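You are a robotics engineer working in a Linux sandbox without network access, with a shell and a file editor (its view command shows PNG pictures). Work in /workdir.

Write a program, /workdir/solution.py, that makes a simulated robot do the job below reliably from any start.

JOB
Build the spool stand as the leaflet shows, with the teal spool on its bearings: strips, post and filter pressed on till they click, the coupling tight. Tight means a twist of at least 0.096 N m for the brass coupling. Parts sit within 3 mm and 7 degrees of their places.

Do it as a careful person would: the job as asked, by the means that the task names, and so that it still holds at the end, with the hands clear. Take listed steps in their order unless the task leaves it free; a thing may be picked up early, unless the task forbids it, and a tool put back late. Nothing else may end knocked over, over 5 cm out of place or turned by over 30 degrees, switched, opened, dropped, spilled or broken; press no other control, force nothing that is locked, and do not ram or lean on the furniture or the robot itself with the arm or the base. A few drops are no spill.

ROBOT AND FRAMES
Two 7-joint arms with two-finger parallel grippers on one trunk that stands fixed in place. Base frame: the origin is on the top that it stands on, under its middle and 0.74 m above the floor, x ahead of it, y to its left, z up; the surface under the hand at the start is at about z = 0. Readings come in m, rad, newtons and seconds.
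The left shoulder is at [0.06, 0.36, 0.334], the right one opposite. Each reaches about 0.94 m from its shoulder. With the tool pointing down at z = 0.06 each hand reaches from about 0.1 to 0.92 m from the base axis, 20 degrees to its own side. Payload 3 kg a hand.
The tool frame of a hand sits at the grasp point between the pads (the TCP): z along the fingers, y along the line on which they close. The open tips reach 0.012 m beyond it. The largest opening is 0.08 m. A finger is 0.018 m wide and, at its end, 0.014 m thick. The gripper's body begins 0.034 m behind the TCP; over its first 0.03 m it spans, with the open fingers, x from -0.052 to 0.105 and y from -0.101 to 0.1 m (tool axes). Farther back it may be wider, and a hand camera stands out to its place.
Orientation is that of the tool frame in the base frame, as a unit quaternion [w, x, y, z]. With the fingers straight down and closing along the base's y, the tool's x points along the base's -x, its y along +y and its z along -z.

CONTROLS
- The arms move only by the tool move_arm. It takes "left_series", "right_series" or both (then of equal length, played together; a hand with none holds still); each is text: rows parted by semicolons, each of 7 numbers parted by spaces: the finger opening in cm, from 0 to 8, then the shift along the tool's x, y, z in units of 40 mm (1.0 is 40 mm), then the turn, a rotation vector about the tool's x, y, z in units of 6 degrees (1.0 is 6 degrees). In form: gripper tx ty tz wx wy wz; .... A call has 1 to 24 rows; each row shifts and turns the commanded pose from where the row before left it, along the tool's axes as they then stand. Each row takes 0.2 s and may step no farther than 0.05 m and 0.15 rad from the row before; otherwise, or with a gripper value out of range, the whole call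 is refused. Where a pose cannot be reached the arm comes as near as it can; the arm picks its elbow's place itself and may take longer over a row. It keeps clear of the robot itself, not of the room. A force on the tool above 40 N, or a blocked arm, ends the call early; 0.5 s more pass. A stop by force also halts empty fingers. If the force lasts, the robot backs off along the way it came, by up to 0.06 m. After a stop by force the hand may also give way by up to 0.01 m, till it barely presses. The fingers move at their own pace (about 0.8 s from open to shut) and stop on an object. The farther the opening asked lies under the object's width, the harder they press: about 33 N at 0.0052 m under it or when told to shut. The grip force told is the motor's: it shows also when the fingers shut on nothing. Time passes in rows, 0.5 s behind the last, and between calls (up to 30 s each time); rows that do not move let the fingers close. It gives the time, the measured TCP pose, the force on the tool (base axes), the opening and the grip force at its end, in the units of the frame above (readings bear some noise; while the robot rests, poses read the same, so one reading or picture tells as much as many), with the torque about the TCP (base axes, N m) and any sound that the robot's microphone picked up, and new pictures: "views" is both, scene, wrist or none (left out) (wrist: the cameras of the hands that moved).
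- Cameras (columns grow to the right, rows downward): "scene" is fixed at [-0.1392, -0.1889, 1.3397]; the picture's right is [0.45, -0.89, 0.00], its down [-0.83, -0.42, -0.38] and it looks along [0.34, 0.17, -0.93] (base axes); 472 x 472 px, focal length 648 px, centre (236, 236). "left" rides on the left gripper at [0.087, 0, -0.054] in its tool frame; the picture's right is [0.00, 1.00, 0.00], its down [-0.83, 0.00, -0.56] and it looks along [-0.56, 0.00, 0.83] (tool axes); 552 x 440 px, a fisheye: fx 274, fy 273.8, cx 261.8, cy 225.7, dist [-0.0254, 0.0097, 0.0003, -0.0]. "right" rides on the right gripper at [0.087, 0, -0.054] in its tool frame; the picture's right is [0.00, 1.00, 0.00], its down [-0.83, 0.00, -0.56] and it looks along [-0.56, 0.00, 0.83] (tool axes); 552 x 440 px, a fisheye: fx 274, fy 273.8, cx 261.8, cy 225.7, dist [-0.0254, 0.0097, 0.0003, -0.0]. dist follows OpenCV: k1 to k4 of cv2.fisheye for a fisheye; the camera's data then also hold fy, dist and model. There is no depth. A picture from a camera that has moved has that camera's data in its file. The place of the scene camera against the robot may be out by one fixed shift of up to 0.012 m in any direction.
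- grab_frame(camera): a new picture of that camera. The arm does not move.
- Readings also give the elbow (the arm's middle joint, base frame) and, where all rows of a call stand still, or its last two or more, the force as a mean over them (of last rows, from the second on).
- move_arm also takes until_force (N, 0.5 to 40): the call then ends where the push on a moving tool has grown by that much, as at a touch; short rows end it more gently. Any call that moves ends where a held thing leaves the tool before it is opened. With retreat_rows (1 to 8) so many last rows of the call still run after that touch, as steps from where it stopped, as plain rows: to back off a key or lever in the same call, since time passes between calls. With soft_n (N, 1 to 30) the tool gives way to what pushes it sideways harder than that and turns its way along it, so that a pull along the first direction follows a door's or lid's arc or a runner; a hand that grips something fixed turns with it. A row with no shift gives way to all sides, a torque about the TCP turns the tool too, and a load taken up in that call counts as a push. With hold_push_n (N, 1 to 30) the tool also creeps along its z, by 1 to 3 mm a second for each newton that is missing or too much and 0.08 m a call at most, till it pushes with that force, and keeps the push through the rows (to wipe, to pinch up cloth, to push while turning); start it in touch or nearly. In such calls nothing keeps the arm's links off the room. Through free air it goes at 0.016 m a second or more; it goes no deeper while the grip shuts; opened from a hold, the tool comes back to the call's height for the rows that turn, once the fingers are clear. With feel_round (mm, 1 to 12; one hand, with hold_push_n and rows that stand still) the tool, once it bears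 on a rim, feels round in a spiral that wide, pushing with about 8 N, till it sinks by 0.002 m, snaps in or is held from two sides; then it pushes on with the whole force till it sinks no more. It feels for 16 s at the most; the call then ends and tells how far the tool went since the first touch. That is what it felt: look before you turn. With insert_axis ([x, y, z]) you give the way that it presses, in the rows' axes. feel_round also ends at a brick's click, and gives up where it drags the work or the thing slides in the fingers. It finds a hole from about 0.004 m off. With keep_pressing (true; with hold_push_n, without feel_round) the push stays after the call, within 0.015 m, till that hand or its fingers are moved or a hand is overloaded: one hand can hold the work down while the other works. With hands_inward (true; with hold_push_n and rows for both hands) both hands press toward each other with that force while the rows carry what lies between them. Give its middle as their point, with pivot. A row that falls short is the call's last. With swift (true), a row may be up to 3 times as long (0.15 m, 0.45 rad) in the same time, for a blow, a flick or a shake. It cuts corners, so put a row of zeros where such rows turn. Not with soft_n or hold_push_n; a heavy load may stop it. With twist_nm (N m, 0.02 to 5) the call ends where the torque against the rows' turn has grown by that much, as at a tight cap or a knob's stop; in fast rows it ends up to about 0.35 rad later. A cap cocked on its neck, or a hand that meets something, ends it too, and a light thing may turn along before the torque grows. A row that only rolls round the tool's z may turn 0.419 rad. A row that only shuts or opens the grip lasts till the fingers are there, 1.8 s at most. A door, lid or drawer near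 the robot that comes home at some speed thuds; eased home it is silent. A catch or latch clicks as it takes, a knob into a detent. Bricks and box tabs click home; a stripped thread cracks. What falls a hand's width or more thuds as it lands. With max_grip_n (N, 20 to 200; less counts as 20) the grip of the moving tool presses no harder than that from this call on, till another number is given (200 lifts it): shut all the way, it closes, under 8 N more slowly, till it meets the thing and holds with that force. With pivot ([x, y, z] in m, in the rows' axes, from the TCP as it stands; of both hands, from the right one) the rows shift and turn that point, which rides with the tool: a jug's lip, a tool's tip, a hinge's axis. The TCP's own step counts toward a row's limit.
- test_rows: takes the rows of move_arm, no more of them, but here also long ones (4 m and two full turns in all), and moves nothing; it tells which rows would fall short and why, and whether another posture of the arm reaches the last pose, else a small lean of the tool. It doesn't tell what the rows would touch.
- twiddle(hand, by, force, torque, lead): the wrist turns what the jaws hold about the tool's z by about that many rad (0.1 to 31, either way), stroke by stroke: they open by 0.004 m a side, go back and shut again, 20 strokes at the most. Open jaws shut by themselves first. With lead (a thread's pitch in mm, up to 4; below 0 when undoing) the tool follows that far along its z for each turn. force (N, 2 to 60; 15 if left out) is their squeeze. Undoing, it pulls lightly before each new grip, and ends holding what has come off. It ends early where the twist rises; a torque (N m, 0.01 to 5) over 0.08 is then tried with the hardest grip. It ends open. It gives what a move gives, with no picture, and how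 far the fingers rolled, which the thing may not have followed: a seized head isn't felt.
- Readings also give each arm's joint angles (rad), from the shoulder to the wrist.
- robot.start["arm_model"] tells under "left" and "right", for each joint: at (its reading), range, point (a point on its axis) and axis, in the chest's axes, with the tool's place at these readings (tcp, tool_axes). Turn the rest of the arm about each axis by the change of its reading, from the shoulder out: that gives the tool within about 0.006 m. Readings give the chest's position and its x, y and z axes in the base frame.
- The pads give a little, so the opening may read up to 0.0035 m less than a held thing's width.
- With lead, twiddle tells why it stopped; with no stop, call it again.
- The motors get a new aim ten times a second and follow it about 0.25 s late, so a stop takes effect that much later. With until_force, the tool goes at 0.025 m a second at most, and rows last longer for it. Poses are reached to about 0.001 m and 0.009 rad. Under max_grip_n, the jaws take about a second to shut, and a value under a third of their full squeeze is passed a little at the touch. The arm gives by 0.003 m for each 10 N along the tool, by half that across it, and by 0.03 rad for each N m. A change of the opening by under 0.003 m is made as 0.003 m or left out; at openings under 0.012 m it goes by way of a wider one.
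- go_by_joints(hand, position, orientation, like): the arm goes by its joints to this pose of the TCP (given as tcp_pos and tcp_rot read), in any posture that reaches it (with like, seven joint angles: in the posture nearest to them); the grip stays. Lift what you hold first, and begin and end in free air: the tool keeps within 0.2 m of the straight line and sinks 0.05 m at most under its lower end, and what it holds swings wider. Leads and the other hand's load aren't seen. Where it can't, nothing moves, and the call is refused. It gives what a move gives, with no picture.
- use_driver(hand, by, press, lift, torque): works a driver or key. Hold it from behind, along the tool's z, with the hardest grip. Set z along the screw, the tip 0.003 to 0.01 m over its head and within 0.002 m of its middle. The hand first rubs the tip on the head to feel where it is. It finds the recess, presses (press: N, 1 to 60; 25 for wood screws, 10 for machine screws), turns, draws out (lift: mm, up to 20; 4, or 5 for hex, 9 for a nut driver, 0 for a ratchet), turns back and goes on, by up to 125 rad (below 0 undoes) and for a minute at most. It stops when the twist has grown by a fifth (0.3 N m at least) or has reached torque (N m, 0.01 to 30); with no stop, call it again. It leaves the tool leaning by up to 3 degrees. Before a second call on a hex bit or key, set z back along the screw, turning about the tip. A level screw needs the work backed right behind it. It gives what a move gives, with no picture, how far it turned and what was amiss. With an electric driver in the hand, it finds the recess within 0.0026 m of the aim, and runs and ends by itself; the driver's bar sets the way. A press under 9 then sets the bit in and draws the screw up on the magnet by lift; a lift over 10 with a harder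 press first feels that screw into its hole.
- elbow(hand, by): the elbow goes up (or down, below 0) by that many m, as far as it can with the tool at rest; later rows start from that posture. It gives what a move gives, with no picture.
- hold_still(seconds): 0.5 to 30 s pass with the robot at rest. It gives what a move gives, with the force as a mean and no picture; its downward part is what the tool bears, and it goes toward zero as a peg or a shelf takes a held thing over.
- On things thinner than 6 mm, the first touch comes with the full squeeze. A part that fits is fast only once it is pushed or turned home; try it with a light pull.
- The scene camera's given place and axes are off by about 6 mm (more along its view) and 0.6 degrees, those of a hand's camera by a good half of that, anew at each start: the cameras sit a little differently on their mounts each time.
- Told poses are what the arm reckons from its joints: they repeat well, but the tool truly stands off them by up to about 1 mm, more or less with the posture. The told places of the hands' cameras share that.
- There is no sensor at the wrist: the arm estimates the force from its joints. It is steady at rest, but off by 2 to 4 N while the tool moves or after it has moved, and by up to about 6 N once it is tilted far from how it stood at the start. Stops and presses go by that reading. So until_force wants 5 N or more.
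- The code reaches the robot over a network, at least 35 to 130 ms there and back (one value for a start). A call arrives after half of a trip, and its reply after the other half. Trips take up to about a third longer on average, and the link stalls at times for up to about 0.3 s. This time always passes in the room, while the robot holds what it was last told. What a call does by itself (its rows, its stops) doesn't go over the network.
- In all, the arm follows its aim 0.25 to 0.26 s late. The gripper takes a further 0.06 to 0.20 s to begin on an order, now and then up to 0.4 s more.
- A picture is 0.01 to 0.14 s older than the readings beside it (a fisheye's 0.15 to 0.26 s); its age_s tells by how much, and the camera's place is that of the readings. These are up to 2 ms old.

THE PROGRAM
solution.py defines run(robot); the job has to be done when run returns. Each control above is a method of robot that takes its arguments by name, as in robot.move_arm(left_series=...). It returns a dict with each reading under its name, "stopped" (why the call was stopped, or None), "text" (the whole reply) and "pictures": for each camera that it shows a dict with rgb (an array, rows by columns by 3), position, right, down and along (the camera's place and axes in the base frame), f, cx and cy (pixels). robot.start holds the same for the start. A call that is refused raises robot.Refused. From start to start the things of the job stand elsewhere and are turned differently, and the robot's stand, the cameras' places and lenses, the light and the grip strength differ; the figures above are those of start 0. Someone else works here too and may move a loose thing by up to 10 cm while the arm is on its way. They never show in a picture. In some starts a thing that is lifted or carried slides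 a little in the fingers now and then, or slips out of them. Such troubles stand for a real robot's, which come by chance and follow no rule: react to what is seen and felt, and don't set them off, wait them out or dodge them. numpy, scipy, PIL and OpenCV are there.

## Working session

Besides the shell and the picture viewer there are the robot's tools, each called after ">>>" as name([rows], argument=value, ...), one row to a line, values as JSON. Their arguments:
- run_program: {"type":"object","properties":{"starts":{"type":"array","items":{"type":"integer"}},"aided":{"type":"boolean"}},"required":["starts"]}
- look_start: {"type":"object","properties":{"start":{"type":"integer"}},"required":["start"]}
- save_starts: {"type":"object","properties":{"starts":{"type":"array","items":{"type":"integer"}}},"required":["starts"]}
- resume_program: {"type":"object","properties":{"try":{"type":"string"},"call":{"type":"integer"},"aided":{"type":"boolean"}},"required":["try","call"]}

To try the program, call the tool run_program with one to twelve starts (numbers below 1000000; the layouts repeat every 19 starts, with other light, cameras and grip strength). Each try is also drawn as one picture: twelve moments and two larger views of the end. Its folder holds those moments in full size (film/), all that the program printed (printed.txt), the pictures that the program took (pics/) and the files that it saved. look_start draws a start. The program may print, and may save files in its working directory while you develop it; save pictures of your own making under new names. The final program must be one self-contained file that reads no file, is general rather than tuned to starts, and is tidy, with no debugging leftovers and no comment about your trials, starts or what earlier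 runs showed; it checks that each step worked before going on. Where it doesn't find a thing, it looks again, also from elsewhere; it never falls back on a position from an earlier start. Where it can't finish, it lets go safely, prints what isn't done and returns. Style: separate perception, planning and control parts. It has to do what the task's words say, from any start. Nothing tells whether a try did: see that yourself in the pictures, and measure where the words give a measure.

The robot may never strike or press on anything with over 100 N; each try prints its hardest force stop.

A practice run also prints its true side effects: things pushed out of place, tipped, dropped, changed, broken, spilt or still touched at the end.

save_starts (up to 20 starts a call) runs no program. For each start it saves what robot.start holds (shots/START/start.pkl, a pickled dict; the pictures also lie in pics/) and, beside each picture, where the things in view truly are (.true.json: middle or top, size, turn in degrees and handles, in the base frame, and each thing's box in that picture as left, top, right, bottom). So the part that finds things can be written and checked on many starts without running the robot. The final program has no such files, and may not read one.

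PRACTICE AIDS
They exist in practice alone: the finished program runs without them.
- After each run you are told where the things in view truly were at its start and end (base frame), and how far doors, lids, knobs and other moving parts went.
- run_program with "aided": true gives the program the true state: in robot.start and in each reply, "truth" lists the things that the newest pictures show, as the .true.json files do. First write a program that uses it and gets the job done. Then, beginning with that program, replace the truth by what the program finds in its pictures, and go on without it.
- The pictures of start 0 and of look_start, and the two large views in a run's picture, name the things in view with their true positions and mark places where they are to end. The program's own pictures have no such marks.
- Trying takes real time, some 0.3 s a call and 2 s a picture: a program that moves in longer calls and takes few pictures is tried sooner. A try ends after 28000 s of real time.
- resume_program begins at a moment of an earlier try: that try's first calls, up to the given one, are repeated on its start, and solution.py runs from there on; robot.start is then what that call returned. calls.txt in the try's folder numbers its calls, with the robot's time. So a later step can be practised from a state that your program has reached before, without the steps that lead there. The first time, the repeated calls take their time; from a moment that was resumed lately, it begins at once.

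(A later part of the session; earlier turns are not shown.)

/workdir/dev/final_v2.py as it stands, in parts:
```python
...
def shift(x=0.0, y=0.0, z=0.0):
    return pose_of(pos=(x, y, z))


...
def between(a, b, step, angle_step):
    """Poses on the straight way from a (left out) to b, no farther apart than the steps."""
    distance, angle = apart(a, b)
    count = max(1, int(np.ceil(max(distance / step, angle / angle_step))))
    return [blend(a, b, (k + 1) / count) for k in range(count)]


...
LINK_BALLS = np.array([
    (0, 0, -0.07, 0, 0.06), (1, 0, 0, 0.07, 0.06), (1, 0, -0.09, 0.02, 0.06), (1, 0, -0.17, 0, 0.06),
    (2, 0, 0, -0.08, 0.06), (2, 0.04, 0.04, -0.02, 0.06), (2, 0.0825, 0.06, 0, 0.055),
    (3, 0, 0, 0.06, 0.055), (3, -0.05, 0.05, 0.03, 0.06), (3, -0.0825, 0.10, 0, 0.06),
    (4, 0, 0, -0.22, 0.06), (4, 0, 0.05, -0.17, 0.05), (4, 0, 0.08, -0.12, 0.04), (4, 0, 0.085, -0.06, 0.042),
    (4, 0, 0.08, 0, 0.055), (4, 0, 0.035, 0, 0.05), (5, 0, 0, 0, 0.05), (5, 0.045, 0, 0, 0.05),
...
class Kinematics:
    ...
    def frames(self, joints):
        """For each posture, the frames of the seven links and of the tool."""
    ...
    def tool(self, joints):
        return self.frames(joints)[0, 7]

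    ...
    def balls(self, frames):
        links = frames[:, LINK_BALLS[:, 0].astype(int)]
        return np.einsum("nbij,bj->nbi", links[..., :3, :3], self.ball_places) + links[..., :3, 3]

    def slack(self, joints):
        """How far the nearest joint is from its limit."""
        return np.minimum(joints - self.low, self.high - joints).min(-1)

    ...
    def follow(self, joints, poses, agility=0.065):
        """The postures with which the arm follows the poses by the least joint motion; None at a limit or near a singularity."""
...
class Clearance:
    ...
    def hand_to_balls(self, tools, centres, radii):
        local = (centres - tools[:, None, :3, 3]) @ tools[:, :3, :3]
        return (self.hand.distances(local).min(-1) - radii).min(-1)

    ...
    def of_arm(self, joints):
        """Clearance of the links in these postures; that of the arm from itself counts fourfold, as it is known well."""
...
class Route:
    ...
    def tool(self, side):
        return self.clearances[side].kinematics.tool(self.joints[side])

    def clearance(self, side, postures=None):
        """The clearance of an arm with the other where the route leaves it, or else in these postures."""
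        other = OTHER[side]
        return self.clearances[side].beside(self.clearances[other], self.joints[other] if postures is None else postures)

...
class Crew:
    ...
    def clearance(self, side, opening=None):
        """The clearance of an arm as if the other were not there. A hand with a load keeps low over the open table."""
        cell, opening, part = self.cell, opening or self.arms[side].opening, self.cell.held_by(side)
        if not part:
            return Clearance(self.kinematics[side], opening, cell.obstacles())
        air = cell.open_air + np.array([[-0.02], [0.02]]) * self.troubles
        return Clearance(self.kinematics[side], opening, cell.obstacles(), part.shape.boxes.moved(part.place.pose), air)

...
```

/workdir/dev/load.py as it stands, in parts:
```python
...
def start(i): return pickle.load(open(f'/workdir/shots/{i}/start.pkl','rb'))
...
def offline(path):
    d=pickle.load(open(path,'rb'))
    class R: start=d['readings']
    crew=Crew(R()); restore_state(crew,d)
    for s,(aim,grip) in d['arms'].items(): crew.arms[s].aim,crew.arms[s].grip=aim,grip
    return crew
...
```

View /workdir/runs/088_start123/film.png

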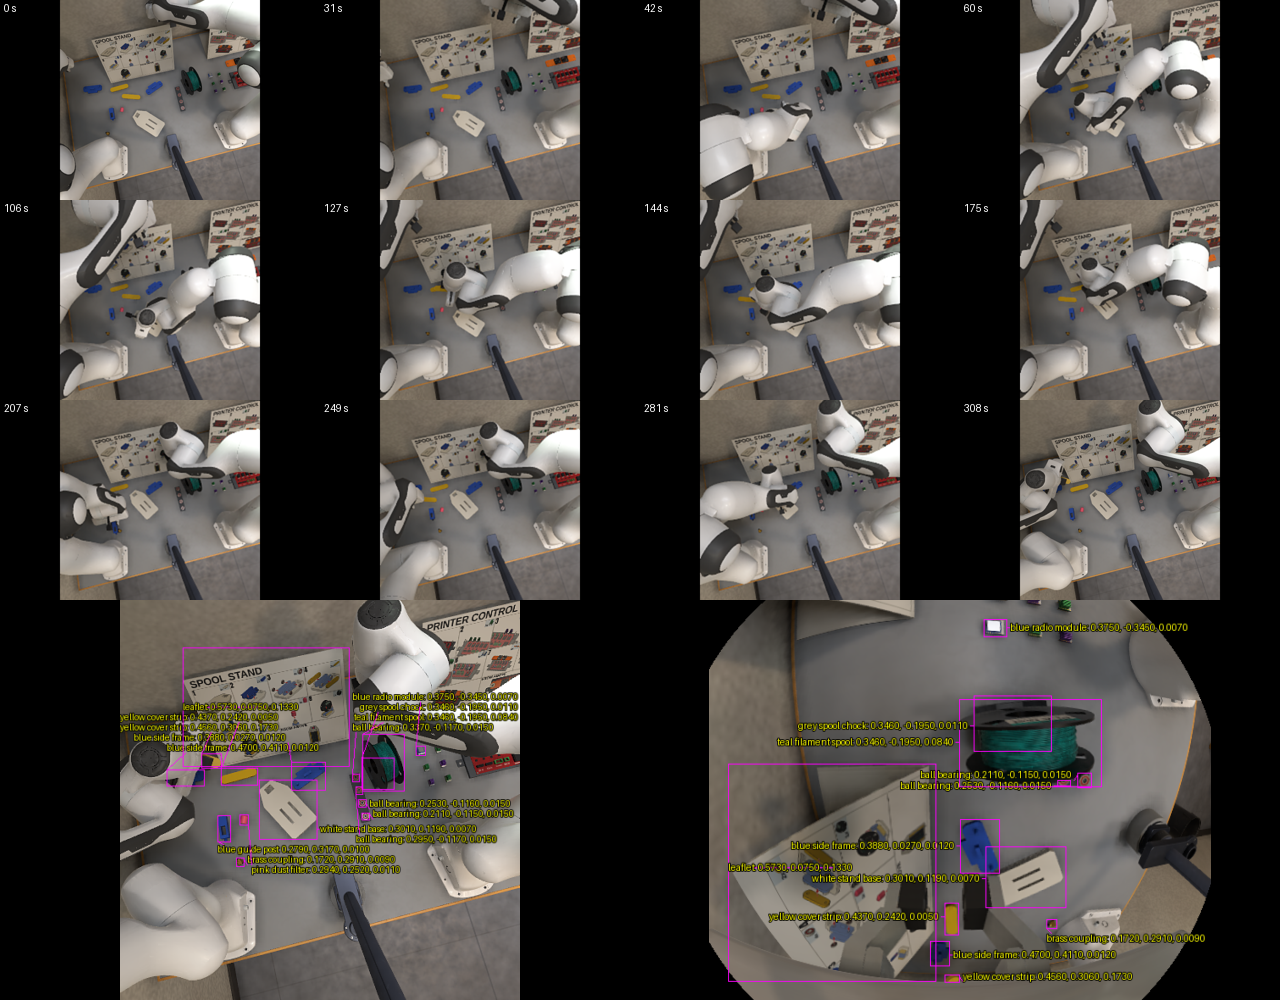

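```bash
cd /workdir; export OMP_NUM_THREADS=1 OPENBLAS_NUM_THREADS=1; cat > solution.py <<'EOF'
def run(robot):
    print(robot.start.get("text"))
EOF
ls runs/*_start9 runs/*_start28 runs/*_start47 runs/*_start66 runs/*_start85 -d; for d in runs/*_start9 runs/*_start28 runs/*_start47 runs/*_start66 runs/*_start85; do ls $d/ck_* 2>/dev/null | tail -1; done; grep -n "def find_table_edges" -A48 dev/src/25_find.py
```

```text
runs/008_start9
runs/068_start9
runs/071_start9
runs/072_start9
runs/073_start28
runs/078_start47
runs/080_start28
runs/080_start66
runs/081_start28
runs/081_start85
runs/082_start28
runs/082_start47
runs/082_start66
runs/071_start9/ck_1017.pkl
runs/073_start28/ck_1572.pkl
runs/080_start28/ck_0786.pkl
runs/081_start28/ck_1222.pkl
runs/082_start28/ck_1329.pkl
runs/078_start47/ck_1914.pkl
runs/082_start47/ck_1578.pkl
runs/080_start66/ck_1278.pkl
runs/082_start66/ck_1300.pkl
runs/081_start85/ck_1272.pkl
127:def find_table_edges(views):
128-    """The y of the table's left edge and the x of its far edge, from the orange band; None where it is not seen."""
129-    points = []
130-    for view in views:
131-        mask = view.masks("orange")[0].astype(np.uint8)
132-        thin = mask & ~cv2.dilate(cv2.morphologyEx(mask, cv2.MORPH_OPEN, np.ones((9, 9))), np.ones((5, 5)))
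133-        points.append(view.on_level(np.argwhere(thin)[:, ::-1], 0)[:, :2])
134-    points = np.vstack(points)
135-    edges = []
136-    for axis, least in ((1, 0.42), (0, 0.6)):
137-        kept = points[(points[:, axis] > least) & (np.abs(points) < 1.3).all(1)]
138-        places = np.arange(least, 1.3, 0.004)
139-        lengths = [len(np.unique((kept[np.abs(kept[:, axis] - place) < 0.008, 1 - axis] / 0.01).round())) for place in places]
140-        near = kept[np.abs(kept[:, axis] - places[np.argmax(lengths)]) < 0.012, axis]
141-        edges.append(np.median(near) if max(lengths) >= 12 else None)
142-    return edges
143-
144-
145-def find_leaflet(views, far_edge, beside):
146-    """The leaning leaflet that stands before the far edge, within 0.25 m of that y; as (score, body)."""
147-    attitude = turn(z=-np.pi / 2) @ turn(x=LEAFLET_SLOPE)
148-    places = np.array([(x, y, 0) for x in far_edge - np.arange(0.17, 0.28, 0.006) for y in beside + np.arange(-0.25, 0.25, 0.008)])
149-    low = LEAFLET.points[:, 1] < 0.15
150-    points = apply(attitude, LEAFLET.points[low]) + places[:, None]
151-    outward = 0.008 * LEAFLET.others[low] @ attitude[:3, :3].T
152-    scores = np.zeros(len(places))
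153-    for view in views:
154-        inner, outer = (view.sample(view.key("white") + 2 * view.key("brass"), view.project(points + s * outward)) for s in (-1, 1))
155-        scores += (np.clip(inner - outer, -0.2, 0.4) * view.shows(points.reshape(-1, 3)).reshape(inner.shape)).sum(1)
156-    body = Body(LEAFLET, shift(*places[np.argmax(scores)]) @ attitude, (10, 10, 0.5, 0.1, 0.1, 4))
157-    return agreement(fit([view.steadied(2, 0.3) for view in views], [body], (), (10, 6, 4, 2)), body), body
158-
159-
```

>>> resume_program(try="087_start123", call=182)

```text
start 123: the program ran to its end; ended at 306 s after 0 calls; force stops 0; side effects: rs cheek is still touched; picture: runs/089_start123/film.png
truly, at the start (base frame, m): white stand base middle [0.181, 0.113, 0.007], turned -46.0 degrees; blue side frame middle [0.47, 0.411, 0.012], turned -97.0 degrees; blue side frame middle [0.388, 0.027, 0.012], turned 112.0 degrees; ball bearing middle [0.211, -0.115, 0.015], turned -91.0 degrees; ball bearing middle [0.253, -0.116, 0.015], turned -91.0 degrees; ball bearing middle [0.295, -0.117, 0.015], turned -91.0 degrees; ball bearing middle [0.337, -0.117, 0.015], turned -91.0 degrees; teal filament spool middle [0.346, -0.195, 0.084], turned 9.0 degrees; yellow cover strip middle [0.362, 0.18, 0.005], turned -109.0 degrees; yellow cover strip middle [0.437, 0.242, 0.005], turned -88.0 degrees; blue guide post middle [0.279, 0.317, 0.01], turned -92.0 degrees; brass coupling middle [0.173, 0.366, 0.009], turned 52.0 degrees; pink dust filter middle [0.294, 0.252, 0.011], turned -22.0 degrees; leaflet middle [0.573, 0.075, 0.133], turned -91.0 degrees; grey spool chock middle [0.346, -0.195, 0.011], turned -81.0 degrees
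truly, at the end (base frame, m): white stand base middle [0.301, 0.119, 0.007], turned -61.0 degrees; blue side frame middle [0.47, 0.411, 0.012], turned -97.0 degrees; blue side frame middle [0.388, 0.027, 0.012], turned 112.0 degrees; ball bearing middle [0.211, -0.115, 0.015], turned -91.0 degrees; ball bearing middle [0.253, -0.116, 0.015], turned -91.0 degrees; ball bearing middle [0.295, -0.117, 0.015], turned -91.0 degrees; ball bearing middle [0.337, -0.117, 0.015], turned -91.0 degrees; teal filament spool middle [0.346, -0.195, 0.084], turned 9.0 degrees; yellow cover strip middle [0.455, 0.308, 0.173], turned -116.0 degrees; yellow cover strip middle [0.437, 0.242, 0.005], turned -88.0 degrees; blue guide post middle [0.279, 0.317, 0.01], turned -92.0 degrees; brass coupling middle [0.172, 0.291, 0.009], turned 22.0 degrees; pink dust filter middle [0.294, 0.252, 0.011], turned -22.0 degrees; leaflet middle [0.573, 0.075, 0.133], turned -91.0 degrees; grey spool chock middle [0.346, -0.195, 0.011], turned -81.0 degrees; blue radio module middle [0.375, -0.345, 0.007], turned -90.0 degrees
clock: 306.2
left_tcp_pos: [0.4519, 0.3084, 0.1827]
left_tcp_rot: [0.091, 0.864, 0.473, 0.146]
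left_wrist_force: [1.1, 0.6, -0.1]
left_ft_torque: [-0.08, 0.06, -0.11]
left_gripper_width: 0.0274
left_grasp_force: 27.8
left_joint angles: [0.487, -0.25, -0.51, 2.902, -0.698, 0.145, -1.494]
left_elbow: [0.071, 0.4001, 0.658]
right_tcp_pos: [0.4451, -0.17, 0.304]
right_tcp_rot: [-0.047, -0.703, 0.709, -0.045]
right_wrist_force: [1.3, -1.1, 0.3]
right_ft_torque: [0.06, 0.12, -0.11]
right_gripper_width: 0.0155
right_grasp_force: 0.1
right_joint angles: [0.422, -0.288, 0.073, 2.447, -0.106, 1.049, -1.012]
right_elbow: [0.048, -0.3591, 0.6598]
chest position: [0.0, -0.0002, 0.3341]
chest axes: [[1.0, 0.0, 0.0], [0.0, 1.0, 0.0], [0.0, 0.0, 1.0]]
```

```bash
cd /workdir; export OMP_NUM_THREADS=1 OPENBLAS_NUM_THREADS=1; cp dev/final_v2.py solution.py; cat > /tmp/a.py <<'EOF'
exec(open('dev/load.py').read())
crew=offline('runs/082_start47/ck_1578.pkl')
print(crew.cell.left_edge, crew.cell.far_edge)
k=crew.kinematics['left']
print(k.low,k.high)
q0=np.array([0.487, -0.25, -0.51, 2.902, -0.698, 0.145, -1.494])
q1=np.array([1.051, -0.421, -1.138, 2.831, -1.203, 0.342, -1.141])
for q in (q0,q1):
    b=k.balls(k.frames(q))[0]
    print(np.c_[LINK_BALLS[:,0],b,b[:,1]+LINK_BALLS[:,4]][np.argsort(-b[:,1]-LINK_BALLS[:,4])[:4]])
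T=k.tool(q0)
way=between(T,shift(z=-0.165)@T,0.015,1)
Q=k.follow(q0,way)
print(Q)
print(k.slack(Q))
cl=crew.clearance('left',0.0274)
print(cl.of_arm(Q))
fr=k.frames(Q);balls=k.balls(fr)
print(cl.hand_to_balls(fr[:,7],balls[:,:12],LINK_BALLS[:12,4]))
EOF
python3 /tmp/a.py
```

```text
0.5822547381119376 0.689300936182857
[-2.862 -1.728 -2.862  0.105 -2.862 -0.576 -3.648] [2.862 1.728 2.862 3.037 2.862 3.124 2.077]
[[3.    0.071 0.459 0.651 0.514]
 [3.    0.138 0.427 0.632 0.487]
 [0.    0.093 0.422 0.334 0.482]
 [3.    0.19  0.394 0.605 0.454]]
[[3.    0.074 0.538 0.614 0.593]
 [3.    0.143 0.506 0.607 0.566]
 [3.    0.197 0.47  0.591 0.53 ]
 [4.    0.229 0.451 0.539 0.511]]
NoneTraceback (most recent call last):
  File "/tmp/a.py", line 15, in <module>
    print(k.slack(Q))
          ~~~~~~~^^^
  File "/workdir/dev/src/40_kin.py", line 82, in slack
    return np.minimum(joints - self.low, self.high - joints).min(-1)
                      ~~~~~~~^~~~~~~~~~
TypeError: unsupported operand type(s) for -: 'NoneType' and 'float'
```

```bash
cd /workdir; export OMP_NUM_THREADS=1 OPENBLAS_NUM_THREADS=1; cat > /tmp/a.py <<'EOF'
exec(open('dev/load.py').read())
crew=offline('runs/082_start47/ck_1578.pkl')
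k=crew.kinematics['left']
q0=np.array([0.487, -0.25, -0.51, 2.902, -0.698, 0.145, -1.494])
q1=np.array([1.051, -0.421, -1.138, 2.831, -1.203, 0.342, -1.141])
T=k.tool(q0); print(T, k.tool(q1))
def ag(q):
    frames=k.frames(q)[0]; axes=frames[:7,:3,2]*k.signs[:,None]
    J=np.vstack([np.cross(axes, frames[7, :3, 3] - frames[:7, :3, 3]).T, axes.T])
    return np.linalg.svd(J,compute_uv=False)[-1]
way=between(T,shift(z=-0.165)@T,0.015,1)
Q=k.follow(q0,way,agility=0)
print(ag(q0),ag(q1))
for q in Q: print(q, round(ag(q),3), round(k.slack(q),2))
cl=crew.clearance('left',0.0274)
print(cl.of_arm(Q))
fr=k.frames(Q);balls=k.balls(fr)
print(cl.hand_to_balls(fr[:,7],balls[:,:12],LINK_BALLS[:12,4]))
EOF
python3 /tmp/a.py; cat dev/src/70_skills.py
```

```text
[[ 0.509  0.791  0.339  0.452]
 [ 0.844 -0.536 -0.018  0.308]
 [ 0.168  0.295 -0.941  0.183]
 [ 0.     0.     0.     1.   ]] [[ 0.513  0.787  0.344  0.453]
 [ 0.842 -0.54  -0.02   0.306]
 [ 0.17   0.3   -0.939  0.183]
 [ 0.     0.     0.     1.   ]]
0.10780290166357072 0.09062561948832928
[ 0.46  -0.186 -0.494  2.898 -0.736  0.083 -1.457] 0.081 0.14
[ 0.414 -0.118 -0.462  2.887 -0.803  0.023 -1.394] 0.054 0.15
[ 0.338 -0.047 -0.413  2.859 -0.952 -0.031 -1.261] 0.031 0.18
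[ 0.282  0.032 -0.394  2.791 -1.265 -0.07  -0.973] 0.022 0.25
[ 0.306  0.118 -0.427  2.678 -1.693 -0.104 -0.538] 0.015 0.36
[ 0.149  0.186 -0.232  2.564 -2.118 -0.099 -0.076] 0.025 0.47
[-0.024  0.229 -0.037  2.53  -2.261 -0.06   0.072] 0.041 0.51
[-0.119  0.274  0.071  2.508 -2.349 -0.023  0.159] 0.057 0.51
[-0.179  0.318  0.141  2.491 -2.409  0.013  0.215] 0.072 0.45
[-0.221  0.363  0.188  2.476 -2.455  0.047  0.255] 0.087 0.41
[-0.25   0.407  0.222  2.462 -2.491  0.081  0.283] 0.101 0.37
[-0.273  0.452  0.246  2.448 -2.522  0.113  0.305] 0.114 0.34
[0.068 0.078 0.084 0.091 0.099 0.09  0.087 0.084 0.077 0.071 0.066 0.06 ]
[0.204 0.212 0.215 0.211 0.206 0.201 0.2   0.2   0.2   0.2   0.2   0.2  ]
# ======================================================================================
# Control: picking up, handing over and moving things on the table
# ======================================================================================

def grip(arm, part, grasp):
    """Shuts the fingers on the part and checks its width."""
    arm.set_grip(0)
    if not grasp.width - 5 * MM < arm.opening < max(grasp.width + 2 * MM, grasp.opening - 6 * MM):
        raise Trouble(f"the {arm.side} hand shut to {arm.opening / MM:.1f} mm on the {part.name}")


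def come_down(crew, part, pick):
    """Brings the open fingers round the part, led by the hand's camera; gives the arm."""
    arm, grasp = crew.arms[pick.side], pick.grasp
    part.hand_to(None, part.pose() @ pick.symmetry, *part.spread)
    crew.cell.hints = [part.middle()]
    arm.set_grip(grasp.opening)
    crew.travel(pick.side, pick.line)
    for height in (PICK_HEIGHT, 0.025):
        arm.way_out = [shift(z=PICK_HEIGHT) @ part.pose() @ grasp.pose]
        arm.reach(shift(z=height) @ part.pose() @ grasp.pose)
        views = crew.sight([pick.side], [part], pick.side)
        if part.name in ("strip", "post", "coupling", "filter") and height == PICK_HEIGHT and turn_round(views, part, crew.cell.parts):
            raise Trouble(f"the {part.name} lies the other way round")
        goal = part.pose() @ grasp.pose
        if pick.line.clearance.of_hand(np.array([shift(z=0.025) @ goal, goal])).min() < -2.5 * MM:
            raise Trouble(f"the {part.name} has come too near to something else")
    arm.reach(shift(z=0.025) @ goal, goal, step=0.005, until_force=10)
    return arm


def pick_up(crew, part, pick):
    arm = come_down(crew, part, pick)
    grip(arm, part, pick.grasp)
    part.grasp, part.origin, part.spread = pick.grasp.settled, (pick, part.pose()), LYING
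    part.hand_to(pick.side, inverse(part.grasp.pose), *GRIPPED)
    arm.leave()
    crew.sight([pick.side], [part], pick.side)


def lay(crew, part, poses):
    """Lays a part that is held as it was picked up on the table, at the first of the poses that the hand gets to."""
    cell, arm = crew.cell, crew.arms[part.carrier]
    lines = ((pose, line) for pose in poses for line in plan_put_downs(cell, crew.kinematics, arm.side, part, part.grasp, pose, arm.joints))
    for pose, line in itertools.islice(lines, 8):
        route = crew.route().to(arm.side, line.first, then=line.postures)
        if route:
            break
    else:
        raise Trouble(f"there is no way to put the {part.name} down")
    goal = pose @ part.grasp.pose
    crew.go(route)
    arm.way_out = [shift(z=PICK_HEIGHT) @ goal]
    arm.reach(shift(z=0.02) @ goal)
    arm.line(goal, step=0.004, until_force=6)
    arm.set_grip(part.grasp.opening)
    part.hand_to(None, pose, *LYING)
    cell.hints = [part.middle()]
    arm.leave()
    crew.sight([arm.side], [part], arm.side)


def slide(crew, part, pick, goal):
    """Moves a part over the table: gripped, or else under the pressure of the finger tips."""
    arm, grasp = come_down(crew, part, pick), pick.grasp
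    if grasp.width:
        grip(arm, part, grasp)
    pressure = shift(z=0 if grasp.width else -2.5 * MM)
    goal = shift(z=part.pose()[2, 3] - goal[2, 3]) @ goal @ pick.symmetry
    arm.line(pressure @ arm.aim, pressure @ goal @ grasp.pose, step=0.006)
    part.hand_to(None, inverse(pressure) @ arm.aim @ inverse(grasp.pose), *LYING)
    arm.set_grip(grasp.opening)
    arm.way_out = [shift(z=PICK_HEIGHT) @ arm.aim]
    arm.leave()
    crew.sight([pick.side], [part], pick.side)


def pull(crew, side, line, touch, way):
    """Pulls what is between or under the finger tips along the way, or till they slip off it."""
    arm, crew.cell.hints = crew.arms[side], [touch.pose[:3, 3]]
    arm.set_grip(touch.opening)
    crew.travel(side, line)
    arm.way_out = [arm.aim]
    arm.reach(way_onto(touch.pose)[1])
    if touch.grips:
        arm.reach(touch.pose, step=0.003, until_force=8)
        arm.set_grip(0, 20)
        arm.advance(way, step=0.004)
        arm.set_grip(touch.opening)
    else:
        arm.line(shift(z=-0.01) @ touch.pose, step=0.003, until_force=6)
        level, strokes = arm.pose[2, 3], round(np.linalg.norm(way) / 0.01)
        for stroke in [0 * way] + [way / strokes] * strokes:
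            poses = [shift(*share * stroke) @ arm.aim for share in (0.25, 0.5, 0.75, 1)]
            arm.play(poses, hold_push_n=7, insert_axis=(-touch.pose[2, :3]).tolist())
            if arm.pose[2, 3] < level - 6 * MM:
                break
    arm.way_out = way_onto(arm.aim)[1::-1]
    arm.leave()


def rake_out(crew, rake, pick, line, pose, way):
    """Picks up the rake and pushes it from that pose along the way."""
    pick_up(crew, rake, pick)
    arm, tool = crew.arms[pick.side], pose @ inverse(rake.place.pose)
    crew.travel(pick.side, line)
    crew.cell.hints = [pose[:3, 3]]
    for goal in (shift(z=0.03) @ tool, tool):
        arm.way_out = [arm.aim, *arm.way_out]
        arm.reach(goal, step=0.004, until_force=10)
    arm.advance(way, step=0.005, until_force=10)
    arm.way_out = [shift(z=PICK_HEIGHT) @ arm.aim]
    arm.leave()


def nudge(crew, part):
    """Brings a part that cannot be picked up to a freer place, and looks how it has come to lie there."""
    cell, kinematics, start = crew.cell, crew.kinematics, part.middle()
    task = cell, kinematics, part, ways_out(cell, kinematics, part)
    means = [(pull, lambda: plan_pull(*task, rough_grips(part), FOOT_MARGIN)), (rake_out, lambda: plan_raking(*task)),
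             (pull, lambda: plan_pull(*task, presses(part), ARM_MARGIN))]
    first = cell.vain_nudges % len(means)
    cell.vain_nudges += 1
    for act, planner in means[first:] + means[:first]:
        plan = planner()
        if plan:
            break
    else:
        raise Trouble(f"no hand can get at the {part.name}")
    act(crew, *plan)
    part.hand_to(None, shift(*plan[-1]) @ part.pose(), *LEANING)
    empty_hands(crew)
    cell.hints = [start]
    cell.lose(part, part.middle())
    review(crew)
    if any(np.linalg.norm(other.middle() - start) < 8 * MM for other in cell.lying(part.name)):
        raise Trouble(f"the {part.name} has not come along")
    cell.vain_nudges = 0


def move_aside(crew, part, shifting):
    """Brings a part elsewhere as planned; without a plan, nudges it."""
    if not shifting:
        return nudge(crew, part)
    _, pick, poses = shifting
    if pick.grasp in HANDLING[part.name].slides:
        return slide(crew, part, pick, poses[0])
    pick_up(crew, part, pick)
    lay(crew, part, [pose @ pick.symmetry for pose in poses])


def hand_over(crew, part, grasp):
    """Passes a part to the other hand, which takes it with that grasp."""
    giver, taker = crew.arms[part.carrier], crew.arms[OTHER[part.carrier]]
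    taker.set_grip(grasp.opening)
    crew.go(first_of(plan_handover(crew.cell, crew.route(), part, grasp) for _ in range(3)))
    taker.way_out = [taker.aim]
    for distance in (HANDOVER_RUN, 0.028):
        taker.reach(part.pose(crew.tools()) @ grasp.pose @ shift(z=-distance))
        views = crew.sight(SIDES, [part.doubt(*GRIPPED)], taker.side)
        if not room_between(part.grasp, grasp, inverse(part.place.pose), slack=1.5 * MM):
            raise Trouble(f"the {part.name} has slid too far for the other hand")
    goal = part.pose(views[0].tools) @ grasp.pose
    taker.reach(goal @ shift(z=-0.028), goal, step=0.005, until_force=10)
    grip(taker, part, grasp)
    opening, part.grasp = part.grasp.opening + 4 * MM, grasp
    part.hand_to(taker.side, inverse(grasp.pose), *GRIPPED)
    giver.way_out, taker.way_out = [giver.aim @ shift(z=-HANDOVER_RUN)], []
    giver.set_grip(opening)
    giver.leave()
    crew.sight(SIDES, [part], taker.side)


def put_back(crew, part):
    """Lays a part where it was taken from, or else on a free place near by."""
    cell, (pick, origin) = crew.cell, part.origin
    if part.carrier != pick.side:
        hand_over(crew, part, pick.grasp.settled)
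    vacant = all(part.shape.boxes.moved(origin).gaps(other.boxes()).min() > 2 * MM for other in cell.standing())
    elsewhere = free_places(cell, part, pose_of(origin[:3, :3]), middle=origin[:2, 3])
    lay(crew, part, itertools.chain([origin] * vacant, itertools.islice(elsewhere, 200)))


def empty_hands(crew):
    if crew.cell.carried():
        put_back(crew, crew.cell.carried())


def place_base(crew):
    """If both arms cannot work well at the base where it lies, slides it to where they can."""
    cell = crew.cell
    plan = plan_drag(cell, crew.kinematics)
    if plan and cell.carried():
        empty_hands(crew)
        plan = plan_drag(cell, crew.kinematics)
    if plan:
        pick, goal, in_the_way = plan
        for part in in_the_way:
            shifting = plan_shifting(cell, crew.kinematics, part, lambda pose: 0, swept(BASE, cell.base.pose(), goal))
            if not shifting:
                raise Trouble(f"the {part.name} is in the base's way")
            move_aside(crew, part, shifting)
        slide(crew, cell.base, pick, goal)
        if apart(cell.base.pose(), goal)[0] > 12 * MM:
            raise Trouble("the base has not come to its place")
    cell.workplace = cell.base.pose()


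def free_small_parts(crew):
    """Moves those of the last parts that the hands could hardly get at once the stand has grown beside them."""
    cell, kinematics = crew.cell, crew.kinematics
    for model, seat in stages(cell, cell.base.pose()):
        for _ in range(3 * (seat.name in ("post", "coupling", "filter"))):
            def cost_at(pose):
                return 0 if any(itertools.islice(all_picks(model, kinematics, part, pose), 2, None)) else np.inf

            part = next(iter(cell.lying(seat.name)), None)
            if not part or not cost_at(part.pose()):
                break
            empty_hands(crew)
            move_aside(crew, part, plan_shifting(cell, kinematics, part, cost_at))


def make_room(crew, seat):
    """No hand gets to the seat: moves aside what lies in the way, or else has the base placed anew."""
    for part, shifting in plan_clearings(crew.cell, crew.kinematics, seat):
        if shifting or part.middle()[2] > BASE_TOP * MM or crew.troubles:
            return move_aside(crew, part, shifting)
    crew.cell.workplace = None
    raise Trouble(f"there is no way to the {seat.name}'s place")


def take(crew, seat):
    """Picks up a part for the seat; if none lies well for that, brings one to a better place."""
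    cell, kinematics, parts = crew.cell, crew.kinematics, crew.cell.lying(seat.name)
    if not parts:
        raise Trouble(f"no {seat.name} is to be found")
    fittings = all_fittings(cell, kinematics, seat)
    if not fittings:
        return make_room(crew, seat)
    plans = [(cost, pick, part) for part in parts for cost, pick, _ in plan_transfers(cell, kinematics, part, fittings)]
    cost, pick, part = min(plans, key=lambda plan: plan[0], default=(np.inf, None, None))
    for other in parts if cost > AWKWARD else ():
        def cost_at(pose):
            return min([plan[0] for plan in plan_transfers(cell, kinematics, other, fittings, pose)], default=np.inf)

        shifting = plan_shifting(cell, kinematics, other, cost_at)
        if shifting and shifting[0] + 1 < cost:
            return move_aside(crew, other, shifting)
    if pick and not (part.spread is LEANING and crew.troubles % 3 == 2):
        return pick_up(crew, part, pick)
    part = part or parts[crew.troubles % len(parts)]
    if part in cell.stands:
        raise Trouble(f"no hand can get at the {seat.name}")
    nudge(crew, part)


def fetch(crew, seat):
    """Gets a part for the seat into a hand that can fit it; gives the part and the fitting."""
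    cell, handling = crew.cell, HANDLING[seat.name]
    for _ in range(10):
        part = cell.carried()
        if not part:
            take(crew, seat)
            if cell.next_step() != seat.step or seat.step in cell.fitted or seat.carrier not in cell.parts:
                raise Trouble("the stand has changed")
            continue
        tool = inverse(part.place.pose)
        if part.grasp in handling.holds and np.all(np.less(apart(tool, part.grasp.pose), (5 * MM, 15 * DEG))):
            for fitting in plan_fittings(cell, crew.kinematics, seat, part.carrier, [part.grasp], part):
                return part, fitting
        rooms = {hold: room_between(part.grasp, hold, tool) for hold in handling.holds if part.grasp in handling.picks}
        fittings = plan_fittings(cell, crew.kinematics, seat, OTHER[part.carrier], [hold for hold in rooms if rooms[hold]])
        if fittings:
            hand_over(crew, part, min(fittings, key=lambda way: way.cost + tightness(rooms[way.hold])).hold)
        else:
            put_back(crew, part)
    raise Trouble(f"no hand gets a good hold on the {seat.name}")
```

```bash
cd /workdir; grep -h "REFUSED" runs/07[3-9]*/log.txt runs/08*/log.txt | cut -c1-520 | head -40; echo; grep -c "REFUSED" runs/07[3-9]*/log.txt runs/08*/log.txt | grep -v ":0" ; ls runs/07[3-9]*/log.txt runs/08*/log.txt | wc -l; grep -h "leant\|blocked" runs/0[78]*/log.txt | cut -c1-300 | head -20
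```

```text
[620] REFUSED go_by_joints go_by_joints was refused: it found no way there; nothing moved {'hand': 'left', 'position': array([0.22 , 0.127, 0.059]), 'orientation': array([0.013, 0.261, 0.958, 0.122]), 'like': array([-0.075,  0.096,  0.976,  2.917, -0.794,  0.413,  1.14 ])} [array([-0.02, -0.42,  0.62,  2.79, -1.29,  0.82,  1.96]), array([ 0.58,  0.24,  0.11,  2.53,  1.  ,  0.28, -1.83])]
[616] REFUSED go_by_joints go_by_joints was refused: it found no way there; nothing moved {'hand': 'right', 'position': array([ 0.434, -0.042,  0.097]), 'orientation': array([-0.087,  0.551,  0.781,  0.28 ]), 'like': array([0.584, 0.281, 0.169, 2.422, 1.909, 0.252, 0.108])} [array([ 0.22, -0.1 , -0.02,  1.59, -0.11,  1.99, -0.3 ]), array([ 0.71,  0.3 ,  0.31,  2.52,  2.5 , -0.5 , -0.62])]
[1020] REFUSED go_by_joints go_by_joints was refused: it found no way there; nothing moved {'hand': 'left', 'position': array([0.375, 0.016, 0.162]), 'orientation': array([ 0.247,  0.624,  0.741, -0.025]), 'like': array([ 0.869,  0.12 , -0.264,  2.493, -1.865, -0.126,  1.114])} [array([ 0.57,  0.02, -0.16,  2.63, -1.04,  0.22,  0.28]), array([ 0.5 , -0.19, -0.01,  2.5 , -0.01,  0.84, -0.61])]
[1021] REFUSED go_by_joints go_by_joints was refused: it found no way there; nothing moved {'hand': 'left', 'position': array([0.272, 0.042, 0.14 ]), 'orientation': array([ 0.078,  0.716,  0.689, -0.076]), 'like': array([ 1.027,  0.215, -0.223,  2.355, -2.684, -0.46 ,  1.945])} [array([ 0.65,  0.11, -0.05,  2.52, -1.8 , -0.1 ,  1.03]), array([ 0.5 , -0.19, -0.01,  2.5 , -0.01,  0.84, -0.61])]
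[433] REFUSED go_by_joints go_by_joints was refused: it found no way there; nothing moved {'hand': 'left', 'position': array([0.298, 0.394, 0.112]), 'orientation': array([ 0.148,  0.559,  0.809, -0.103]), 'like': array([-0.906,  0.152,  0.22 ,  2.771, -2.38 , -0.458,  0.519])} [array([-0.52,  0.18, -0.1 ,  2.66, -1.25,  0.22, -0.67]), array([ 0.58,  0.09, -0.15,  2.09,  0.05,  0.98,  0.99])]
[709] REFUSED go_by_joints go_by_joints was refused: it found no way there; nothing moved {'hand': 'left', 'position': array([0.209, 0.095, 0.084]), 'orientation': array([ 0.153,  0.592,  0.786, -0.087]), 'like': array([ 2.446, -0.399, -1.824,  2.872, -2.216,  0.229,  1.454])} [array([ 2.43, -0.21, -1.87,  2.91, -2.25, -0.01,  1.28]), array([ 1.12,  0.19,  0.11,  2.66,  1.88,  0.21, -2.5 ])]
[135] REFUSED go_by_joints go_by_joints was refused: it found no way there; nothing moved {'hand': 'right', 'position': array([0.406, 0.308, 0.195]), 'orientation': array([ 0.33 , -0.224,  0.859,  0.321]), 'like': array([ 0.991,  0.675,  0.039,  1.523, -2.502,  0.017, -3.288])} [array([ 0.03, -0.77,  0.08,  2.35, -0.26,  1.59, -1.49]), array([ 0.99,  0.54,  0.04,  1.73, -1.76,  0.23, -1.75])]
[171] REFUSED go_by_joints go_by_joints was refused: it found no way there; nothing moved {'hand': 'left', 'position': array([0.231, 0.472, 0.136]), 'orientation': array([ 0.04 , -0.642,  0.765,  0.034]), 'like': array([ 0.472, -0.219, -0.732,  2.891,  2.545, -0.439, -1.45 ])} [array([ 0.4 , -0.24, -0.65,  2.88,  2.39, -0.27, -1.2 ]), array([ 0.3 , -0.34,  0.03,  2.6 , -0.08,  0.93, -1.01])]
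[1822] REFUSED go_by_joints go_by_joints was refused: it found no way there; nothing moved {'hand': 'right', 'position': array([0.176, 0.007, 0.29 ]), 'orientation': array([-0.497,  0.851,  0.165, -0.042]), 'like': array([-1.046,  0.878,  1.629,  2.917, -1.572, -0.136, -1.461])} [array([ 0.42, -0.57, -0.3 ,  2.73, -0.47,  0.99, -1.42]), array([-0.57,  0.39,  1.28,  2.51, -0.71,  0.1 , -0.74])]
[1823] REFUSED go_by_joints go_by_joints was refused: it found no way there; nothing moved {'hand': 'right', 'position': array([ 0.324, -0.055,  0.261]), 'orientation': array([-0.513,  0.802, -0.218, -0.217]), 'like': array([-1.345,  1.334,  1.402,  2.925, -0.913,  0.174, -1.717])} [array([ 0.42, -0.57, -0.3 ,  2.73, -0.47,  0.99, -1.42]), array([ 0.2 , -1.01,  0.89,  3.  ,  1.94,  1.3 , -3.65])]
[345] REFUSED go_by_joints go_by_joints was refused: it found no way there; nothing moved {'hand': 'right', 'position': array([0.366, 0.342, 0.19 ]), 'orientation': array([0.004, 0.989, 0.15 , 0.   ]), 'like': array([ 0.928,  0.903,  0.383,  1.11 , -0.325,  1.191, -2.144])} [array([ 0.05, -0.45, -0.01,  1.97, -0.31,  1.55, -1.8 ]), array([ 0.92,  0.97,  0.46,  1.16,  0.57,  0.68, -1.3 ])]
[416] REFUSED go_by_joints go_by_joints was refused: it found no way there; nothing moved {'hand': 'left', 'position': array([0.423, 0.497, 0.093]), 'orientation': array([0.096, 0.592, 0.791, 0.118]), 'like': array([-0.759,  0.197,  0.111,  2.64 , -1.804, -0.1  , -0.119])} [array([-0.71,  0.24,  0.06,  2.54, -1.17,  0.26, -0.8 ]), array([-0.19, -0.08,  0.15,  1.96, -0.11,  1.22, -1.85])]
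[417] REFUSED go_by_joints go_by_joints was refused: it found no way there; nothing moved {'hand': 'left', 'position': array([0.302, 0.395, 0.112]), 'orientation': array([ 0.139,  0.585,  0.792, -0.101]), 'like': array([-0.804,  0.161,  0.16 ,  2.734, -2.433, -0.471,  0.553])} [array([-0.67,  0.19,  0.02,  2.66, -1.73, -0.11, -0.2 ]), array([-0.19, -0.08,  0.15,  1.96, -0.11,  1.22, -1.85])]
[544] REFUSED go_by_joints go_by_joints was refused: it found no way there; nothing moved {'hand': 'left', 'position': array([0.22, 0.5 , 0.08]), 'orientation': array([ 0.009,  0.984,  0.05 , -0.172]), 'like': array([-2.602,  1.199,  1.505,  2.972, -1.419,  1.507, -2.716])} [array([-2.34,  1.14,  1.8 ,  2.47, -0.99,  1.7 , -2.83]), array([ 0.68,  0.03, -0.09,  2.19, -0.17,  1.04, -0.84])]
[634] REFUSED go_by_joints go_by_joints was refused: it found no way there; nothing moved {'hand': 'left', 'position': array([0.397, 0.658, 0.101]), 'orientation': array([-0.205,  0.965,  0.142,  0.088]), 'like': array([-0.226,  0.233, -0.598,  2.553, -1.553,  0.089, -2.1  ])} [array([-0.09,  0.48, -0.93,  2.49, -2.51, -0.38, -2.18]), array([ 0.28, -0.23,  0.05,  1.89,  0.18,  1.48,  1.59])]
[635] REFUSED go_by_joints go_by_joints was refused: it found no way there; nothing moved {'hand': 'left', 'position': array([0.401, 0.628, 0.156]), 'orientation': array([-0.146,  0.81 ,  0.567,  0.027]), 'like': array([-0.354, -0.014, -0.271,  2.621, -0.59 ,  0.552, -2.036])} [array([ 0.38,  0.61, -1.22,  2.44, -1.78, -0.3 , -1.66]), array([ 0.28, -0.23,  0.06,  1.89,  0.18,  1.48,  1.6 ])]
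[900] REFUSED go_by_joints go_by_joints was refused: it found no way there; nothing moved {'hand': 'left', 'position': array([0.294, 0.377, 0.092]), 'orientation': array([ 0.148,  0.491,  0.854, -0.085]), 'like': array([-1.441,  0.221,  0.754,  2.851, -2.342, -0.264,  0.616])} [array([-1.16,  0.2 ,  0.45,  2.74, -1.36,  0.37, -0.52]), array([-0.21, -0.08,  0.18,  1.96, -0.11,  1.23, -1.85])]
[362] REFUSED go_by_joints go_by_joints was refused: it found no way there; nothing moved {'hand': 'left', 'position': array([0.383, 0.33 , 0.091]), 'orientation': array([0.059, 0.942, 0.313, 0.103]), 'like': array([ 0.166,  0.113, -0.391,  2.77 , -1.912, -0.148, -0.788])} [array([-0.02, -0.04, -0.22,  2.82, -1.05,  0.18, -1.42]), array([ 0.33, -0.18,  0.16,  2.42,  0.02,  0.9 , -1.49])]
[363] REFUSED go_by_joints go_by_joints was refused: it found no way there; nothing moved {'hand': 'left', 'position': array([0.237, 0.36 , 0.083]), 'orientation': array([ 0.025,  0.972,  0.193, -0.128]), 'like': array([ 0.277,  0.264, -0.481,  2.721, -2.765, -0.476, -0.173])} [array([-0.04,  0.09, -0.2 ,  2.81, -1.77, -0.12, -0.96]), array([ 0.33, -0.18,  0.16,  2.42,  0.02,  0.9 , -1.49])]
[368] REFUSED go_by_joints go_by_joints was refused: it found no way there; nothing moved {'hand': 'left', 'position': array([0.44 , 0.132, 0.207]), 'orientation': array([0.098, 0.747, 0.611, 0.242]), 'like': array([ 0.77 , -0.167, -0.2  ,  2.684, -1.062,  0.496, -0.278])} [array([ 1.04, -0.18, -0.45,  2.53, -2.1 , -0.45, -0.5 ]), array([ 0.33, -0.18,  0.16,  2.42,  0.02,  0.9 , -1.49])]
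[565] REFUSED go_by_joints go_by_joints was refused: it found no way there; nothing moved {'hand': 'right', 'position': array([0.314, 0.188, 0.242]), 'orientation': array([-0.203,  0.937, -0.211,  0.192]), 'like': array([ 0.92 ,  0.157,  0.209,  2.247, -0.936,  0.383, -0.761])} [array([ 0.54, -0.37,  0.08,  1.91, -0.04,  1.62, -1.29]), array([ 0.86,  0.17,  0.24,  2.2 , -1.81,  0.07, -2.22])]
[616] REFUSED go_by_joints go_by_joints was refused: it found no way there; nothing moved {'hand': 'left', 'position': array([0.238, 0.362, 0.083]), 'orientation': array([ 0.025,  0.972,  0.193, -0.129]), 'like': array([ 0.269,  0.265, -0.479,  2.718, -2.77 , -0.477, -0.175])} [array([-0.01, -0.01, -0.01,  2.82, -1.92,  0.22, -1.28]), array([0.39, 0.03, 0.08, 2.44, 0.14, 0.85, 0.48])]
[691] REFUSED go_by_joints go_by_joints was refused: it found no way there; nothing moved {'hand': 'left', 'position': array([0.238, 0.361, 0.083]), 'orientation': array([ 0.025,  0.972,  0.193, -0.128]), 'like': array([ 0.431,  0.287, -0.661,  2.732, -2.67 , -0.491, -0.291])} [array([-0.11,  0.06, -0.07,  2.76, -1.59, -0.02, -1.01]), array([ 0.68, -0.11, -0.06,  2.62,  0.31,  0.63,  1.43])]
[695] REFUSED go_by_joints go_by_joints was refused: it found no way there; nothing moved {'hand': 'left', 'position': array([0.41 , 0.459, 0.112]), 'orientation': array([0.023, 0.699, 0.697, 0.16 ]), 'like': array([ 0.047,  0.013, -0.535,  2.808, -1.532,  0.043, -0.537])} [array([ 0.64,  0.33, -0.9 ,  2.76, -2.52, -0.53, -0.46]), array([ 0.68, -0.11, -0.06,  2.62,  0.31,  0.63,  1.43])]
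[845] REFUSED go_by_joints go_by_joints was refused: it found no way there; nothing moved {'hand': 'left', 'position': array([0.238, 0.36 , 0.083]), 'orientation': array([ 0.025,  0.972,  0.193, -0.128]), 'like': array([ 0.276,  0.265, -0.482,  2.718, -2.765, -0.478, -0.174])} [array([ 0.03,  0.06, -0.18,  2.81, -1.65,  0.03, -1.08]), array([ 0.31, -0.18,  0.18,  2.42,  0.02,  0.9 , -1.49])]
[849] REFUSED go_by_joints go_by_joints was refused: it found no way there; nothing moved {'hand': 'left', 'position': array([0.429, 0.426, 0.101]), 'orientation': array([0.12 , 0.367, 0.919, 0.082]), 'like': array([ 0.097,  0.126, -0.542,  2.757, -1.489, -0.127,  0.315])} [array([ 0.66,  0.34, -0.92,  2.76, -2.51, -0.53, -0.48]), array([ 0.31, -0.18,  0.18,  2.42,  0.02,  0.9 , -1.49])]
[850] REFUSED go_by_joints go_by_joints was refused: it found no way there; nothing moved {'hand': 'left', 'position': array([0.449, 0.456, 0.143]), 'orientation': array([ 0.04 , -0.116,  0.987,  0.099]), 'like': array([ 0.038, -0.071, -0.292,  2.76 , -0.557,  0.395,  0.489])} [array([ 0.53,  0.22, -0.97,  2.71, -1.64, -0.23,  0.51]), array([ 0.31, -0.18,  0.18,  2.42,  0.02,  0.9 , -1.49])]
[851] REFUSED go_by_joints go_by_joints was refused: it found no way there; nothing moved {'hand': 'left', 'position': array([0.375, 0.367, 0.06 ]), 'orientation': array([0.053, 0.168, 0.978, 0.115]), 'like': array([ 0.975,  0.259, -1.112,  2.865, -1.364, -0.04 ,  0.924])} [array([ 0.93,  0.65, -1.33,  2.35, -2.21, -0.57,  2.08]), array([ 0.31, -0.18,  0.18,  2.42,  0.02,  0.9 , -1.49])]
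[852] REFUSED go_by_joints go_by_joints was refused: it found no way there; nothing moved {'hand': 'left', 'position': array([0.454, 0.394, 0.131]), 'orientation': array([ 0.059, -0.346,  0.932,  0.087]), 'like': array([ 0.497, -0.041, -0.592,  2.75 , -0.577,  0.415,  1.145])} [array([ 1.02,  0.45, -1.12,  2.67, -2.06, -0.23,  1.72]), array([ 0.31, -0.18,  0.18,  2.42,  0.02,  0.9 , -1.49])]
[853] REFUSED go_by_joints go_by_joints was refused: it found no way there; nothing moved {'hand': 'left', 'position': array([0.403, 0.475, 0.06 ]), 'orientation': array([ 0.119, -0.31 ,  0.932,  0.149]), 'like': array([ 0.849,  0.507, -1.199,  2.735, -1.405, -0.157,  1.815])} [array([ 1.19,  0.82, -1.34,  2.55, -1.85, -0.58,  2.07]), array([ 0.31, -0.18,  0.18,  2.42,  0.02,  0.9 , -1.49])]
[986] REFUSED go_by_joints go_by_joints was refused: it found no way there; nothing moved {'hand': 'left', 'position': array([0.259, 0.342, 0.084]), 'orientation': array([ 0.041,  0.958,  0.259, -0.112]), 'like': array([ 0.285,  0.26 , -0.475,  2.702, -2.654, -0.477, -0.124])} [array([ 0.12,  0.09, -0.3 ,  2.79, -1.75,  0.05, -0.78]), array([-0.2 , -0.21,  0.04,  1.74, -0.16,  1.56, -1.88])]
[991] REFUSED go_by_joints go_by_joints was refused: it found no way there; nothing moved {'hand': 'left', 'position': array([0.414, 0.296, 0.133]), 'orientation': array([0.118, 0.719, 0.667, 0.153]), 'like': array([ 0.182, -0.067, -0.24 ,  2.821, -1.716,  0.027,  0.004])} [array([ 0.28,  0.26, -0.49,  2.73, -2.76, -0.48, -0.17]), array([-0.2 , -0.21,  0.04,  1.74, -0.16,  1.56, -1.88])]
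[1049] REFUSED go_by_joints go_by_joints was refused: it found no way there; nothing moved {'hand': 'left', 'position': array([0.238, 0.361, 0.083]), 'orientation': array([ 0.025,  0.972,  0.193, -0.128]), 'like': array([ 0.238,  0.261, -0.438,  2.715, -2.788, -0.474, -0.146])} [array([ 0.05,  0.06, -0.24,  2.75, -1.77, -0.04, -0.85]), array([-0.11, -0.27, -0.05,  2.09, -0.2 ,  1.23, -2.01])]
[1053] REFUSED go_by_joints go_by_joints was refused: it found no way there; nothing moved {'hand': 'left', 'position': array([0.412, 0.319, 0.11 ]), 'orientation': array([0.039, 0.832, 0.528, 0.165]), 'like': array([ 0.465, -0.01 , -0.549,  2.823, -1.614,  0.088, -0.495])} [array([ 0.69,  0.35, -0.96,  2.77, -2.49, -0.53, -0.5 ]), array([-0.11, -0.27, -0.05,  2.09, -0.2 ,  1.23, -2.01])]
[1220] REFUSED go_by_joints go_by_joints was refused: it found no way there; nothing moved {'hand': 'left', 'position': array([0.238, 0.361, 0.083]), 'orientation': array([ 0.025,  0.972,  0.193, -0.128]), 'like': array([ 0.276,  0.264, -0.482,  2.719, -2.766, -0.476, -0.173])} [array([ 0.06,  0.11, -0.36,  2.76, -1.7 ,  0.02, -1.07]), array([-0.1 , -0.27, -0.06,  2.09, -0.2 ,  1.23, -2.01])]
[463] REFUSED go_by_joints go_by_joints was refused: it found no way there; nothing moved {'hand': 'left', 'position': array([0.301, 0.391, 0.112]), 'orientation': array([ 0.139,  0.565,  0.807, -0.099]), 'like': array([-0.967,  0.153,  0.329,  2.752, -2.442, -0.441,  0.616])} [array([-0.74,  0.14,  0.17,  2.61, -1.55,  0.42, -0.5 ]), array([ 0.26,  0.08,  0.3 ,  2.3 , -0.14,  0.88, -0.56])]
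[366] REFUSED go_by_joints go_by_joints was refused: it found no way there; nothing moved {'hand': 'left', 'position': array([0.356, 0.603, 0.117]), 'orientation': array([-0.019,  0.69 ,  0.703,  0.174]), 'like': array([-0.846,  0.051, -0.074,  2.737, -1.662, -0.009, -0.808])} [array([-1.04,  0.28, -0.12,  2.68, -2.59, -0.52,  0.19]), array([ 0.48,  0.19, -0.07,  1.48,  0.2 ,  1.7 ,  0.7 ])]
[367] REFUSED go_by_joints go_by_joints was refused: it found no way there; nothing moved {'hand': 'left', 'position': array([0.353, 0.61 , 0.165]), 'orientation': array([-0.161,  0.766,  0.619,  0.066]), 'like': array([-0.647, -0.178, -0.025,  2.799, -0.733,  0.502, -1.807])} [array([ 0.04,  0.2 , -0.83,  2.5 , -2.56, -0.18,  0.28]), array([ 0.48,  0.19, -0.07,  1.48,  0.2 ,  1.7 ,  0.7 ])]
[368] REFUSED go_by_joints go_by_joints was refused: it found no way there; nothing moved {'hand': 'left', 'position': array([0.323, 0.453, 0.19 ]), 'orientation': array([ 0.075,  0.888,  0.426, -0.157]), 'like': array([-0.448, -0.408,  0.025,  2.86 ,  0.195,  1.012, -2.805])} [array([ 0.56,  0.52, -1.24,  2.28, -2.85, -0.57,  0.52]), array([ 0.48,  0.19, -0.07,  1.48,  0.2 ,  1.7 ,  0.7 ])]
[370] REFUSED go_by_joints go_by_joints was refused: it found no way there; nothing moved {'hand': 'left', 'position': array([0.525, 0.745, 0.271]), 'orientation': array([0.046, 0.369, 0.848, 0.377]), 'like': array([ 0.052,  0.157, -0.853,  2.267, -1.369,  0.087, -0.234])} [array([ 0.33,  0.35, -1.08,  2.28, -2.07, -0.25,  0.11]), array([ 0.48,  0.19, -0.07,  1.48,  0.2 ,  1.7 ,  0.7 ])]

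runs/074_start24/log.txt:1
runs/075_start30/log.txt:3
runs/078_start36/log.txt:1
runs/078_start38/log.txt:1
runs/078_start41/log.txt:1
runs/078_start47/log.txt:3
runs/080_start55/log.txt:3
runs/080_start74/log.txt:4
runs/081_start28/log.txt:18
runs/081_start36/log.txt:1
runs/081_start93/log.txt:12
runs/082_start17/log.txt:1
53
```

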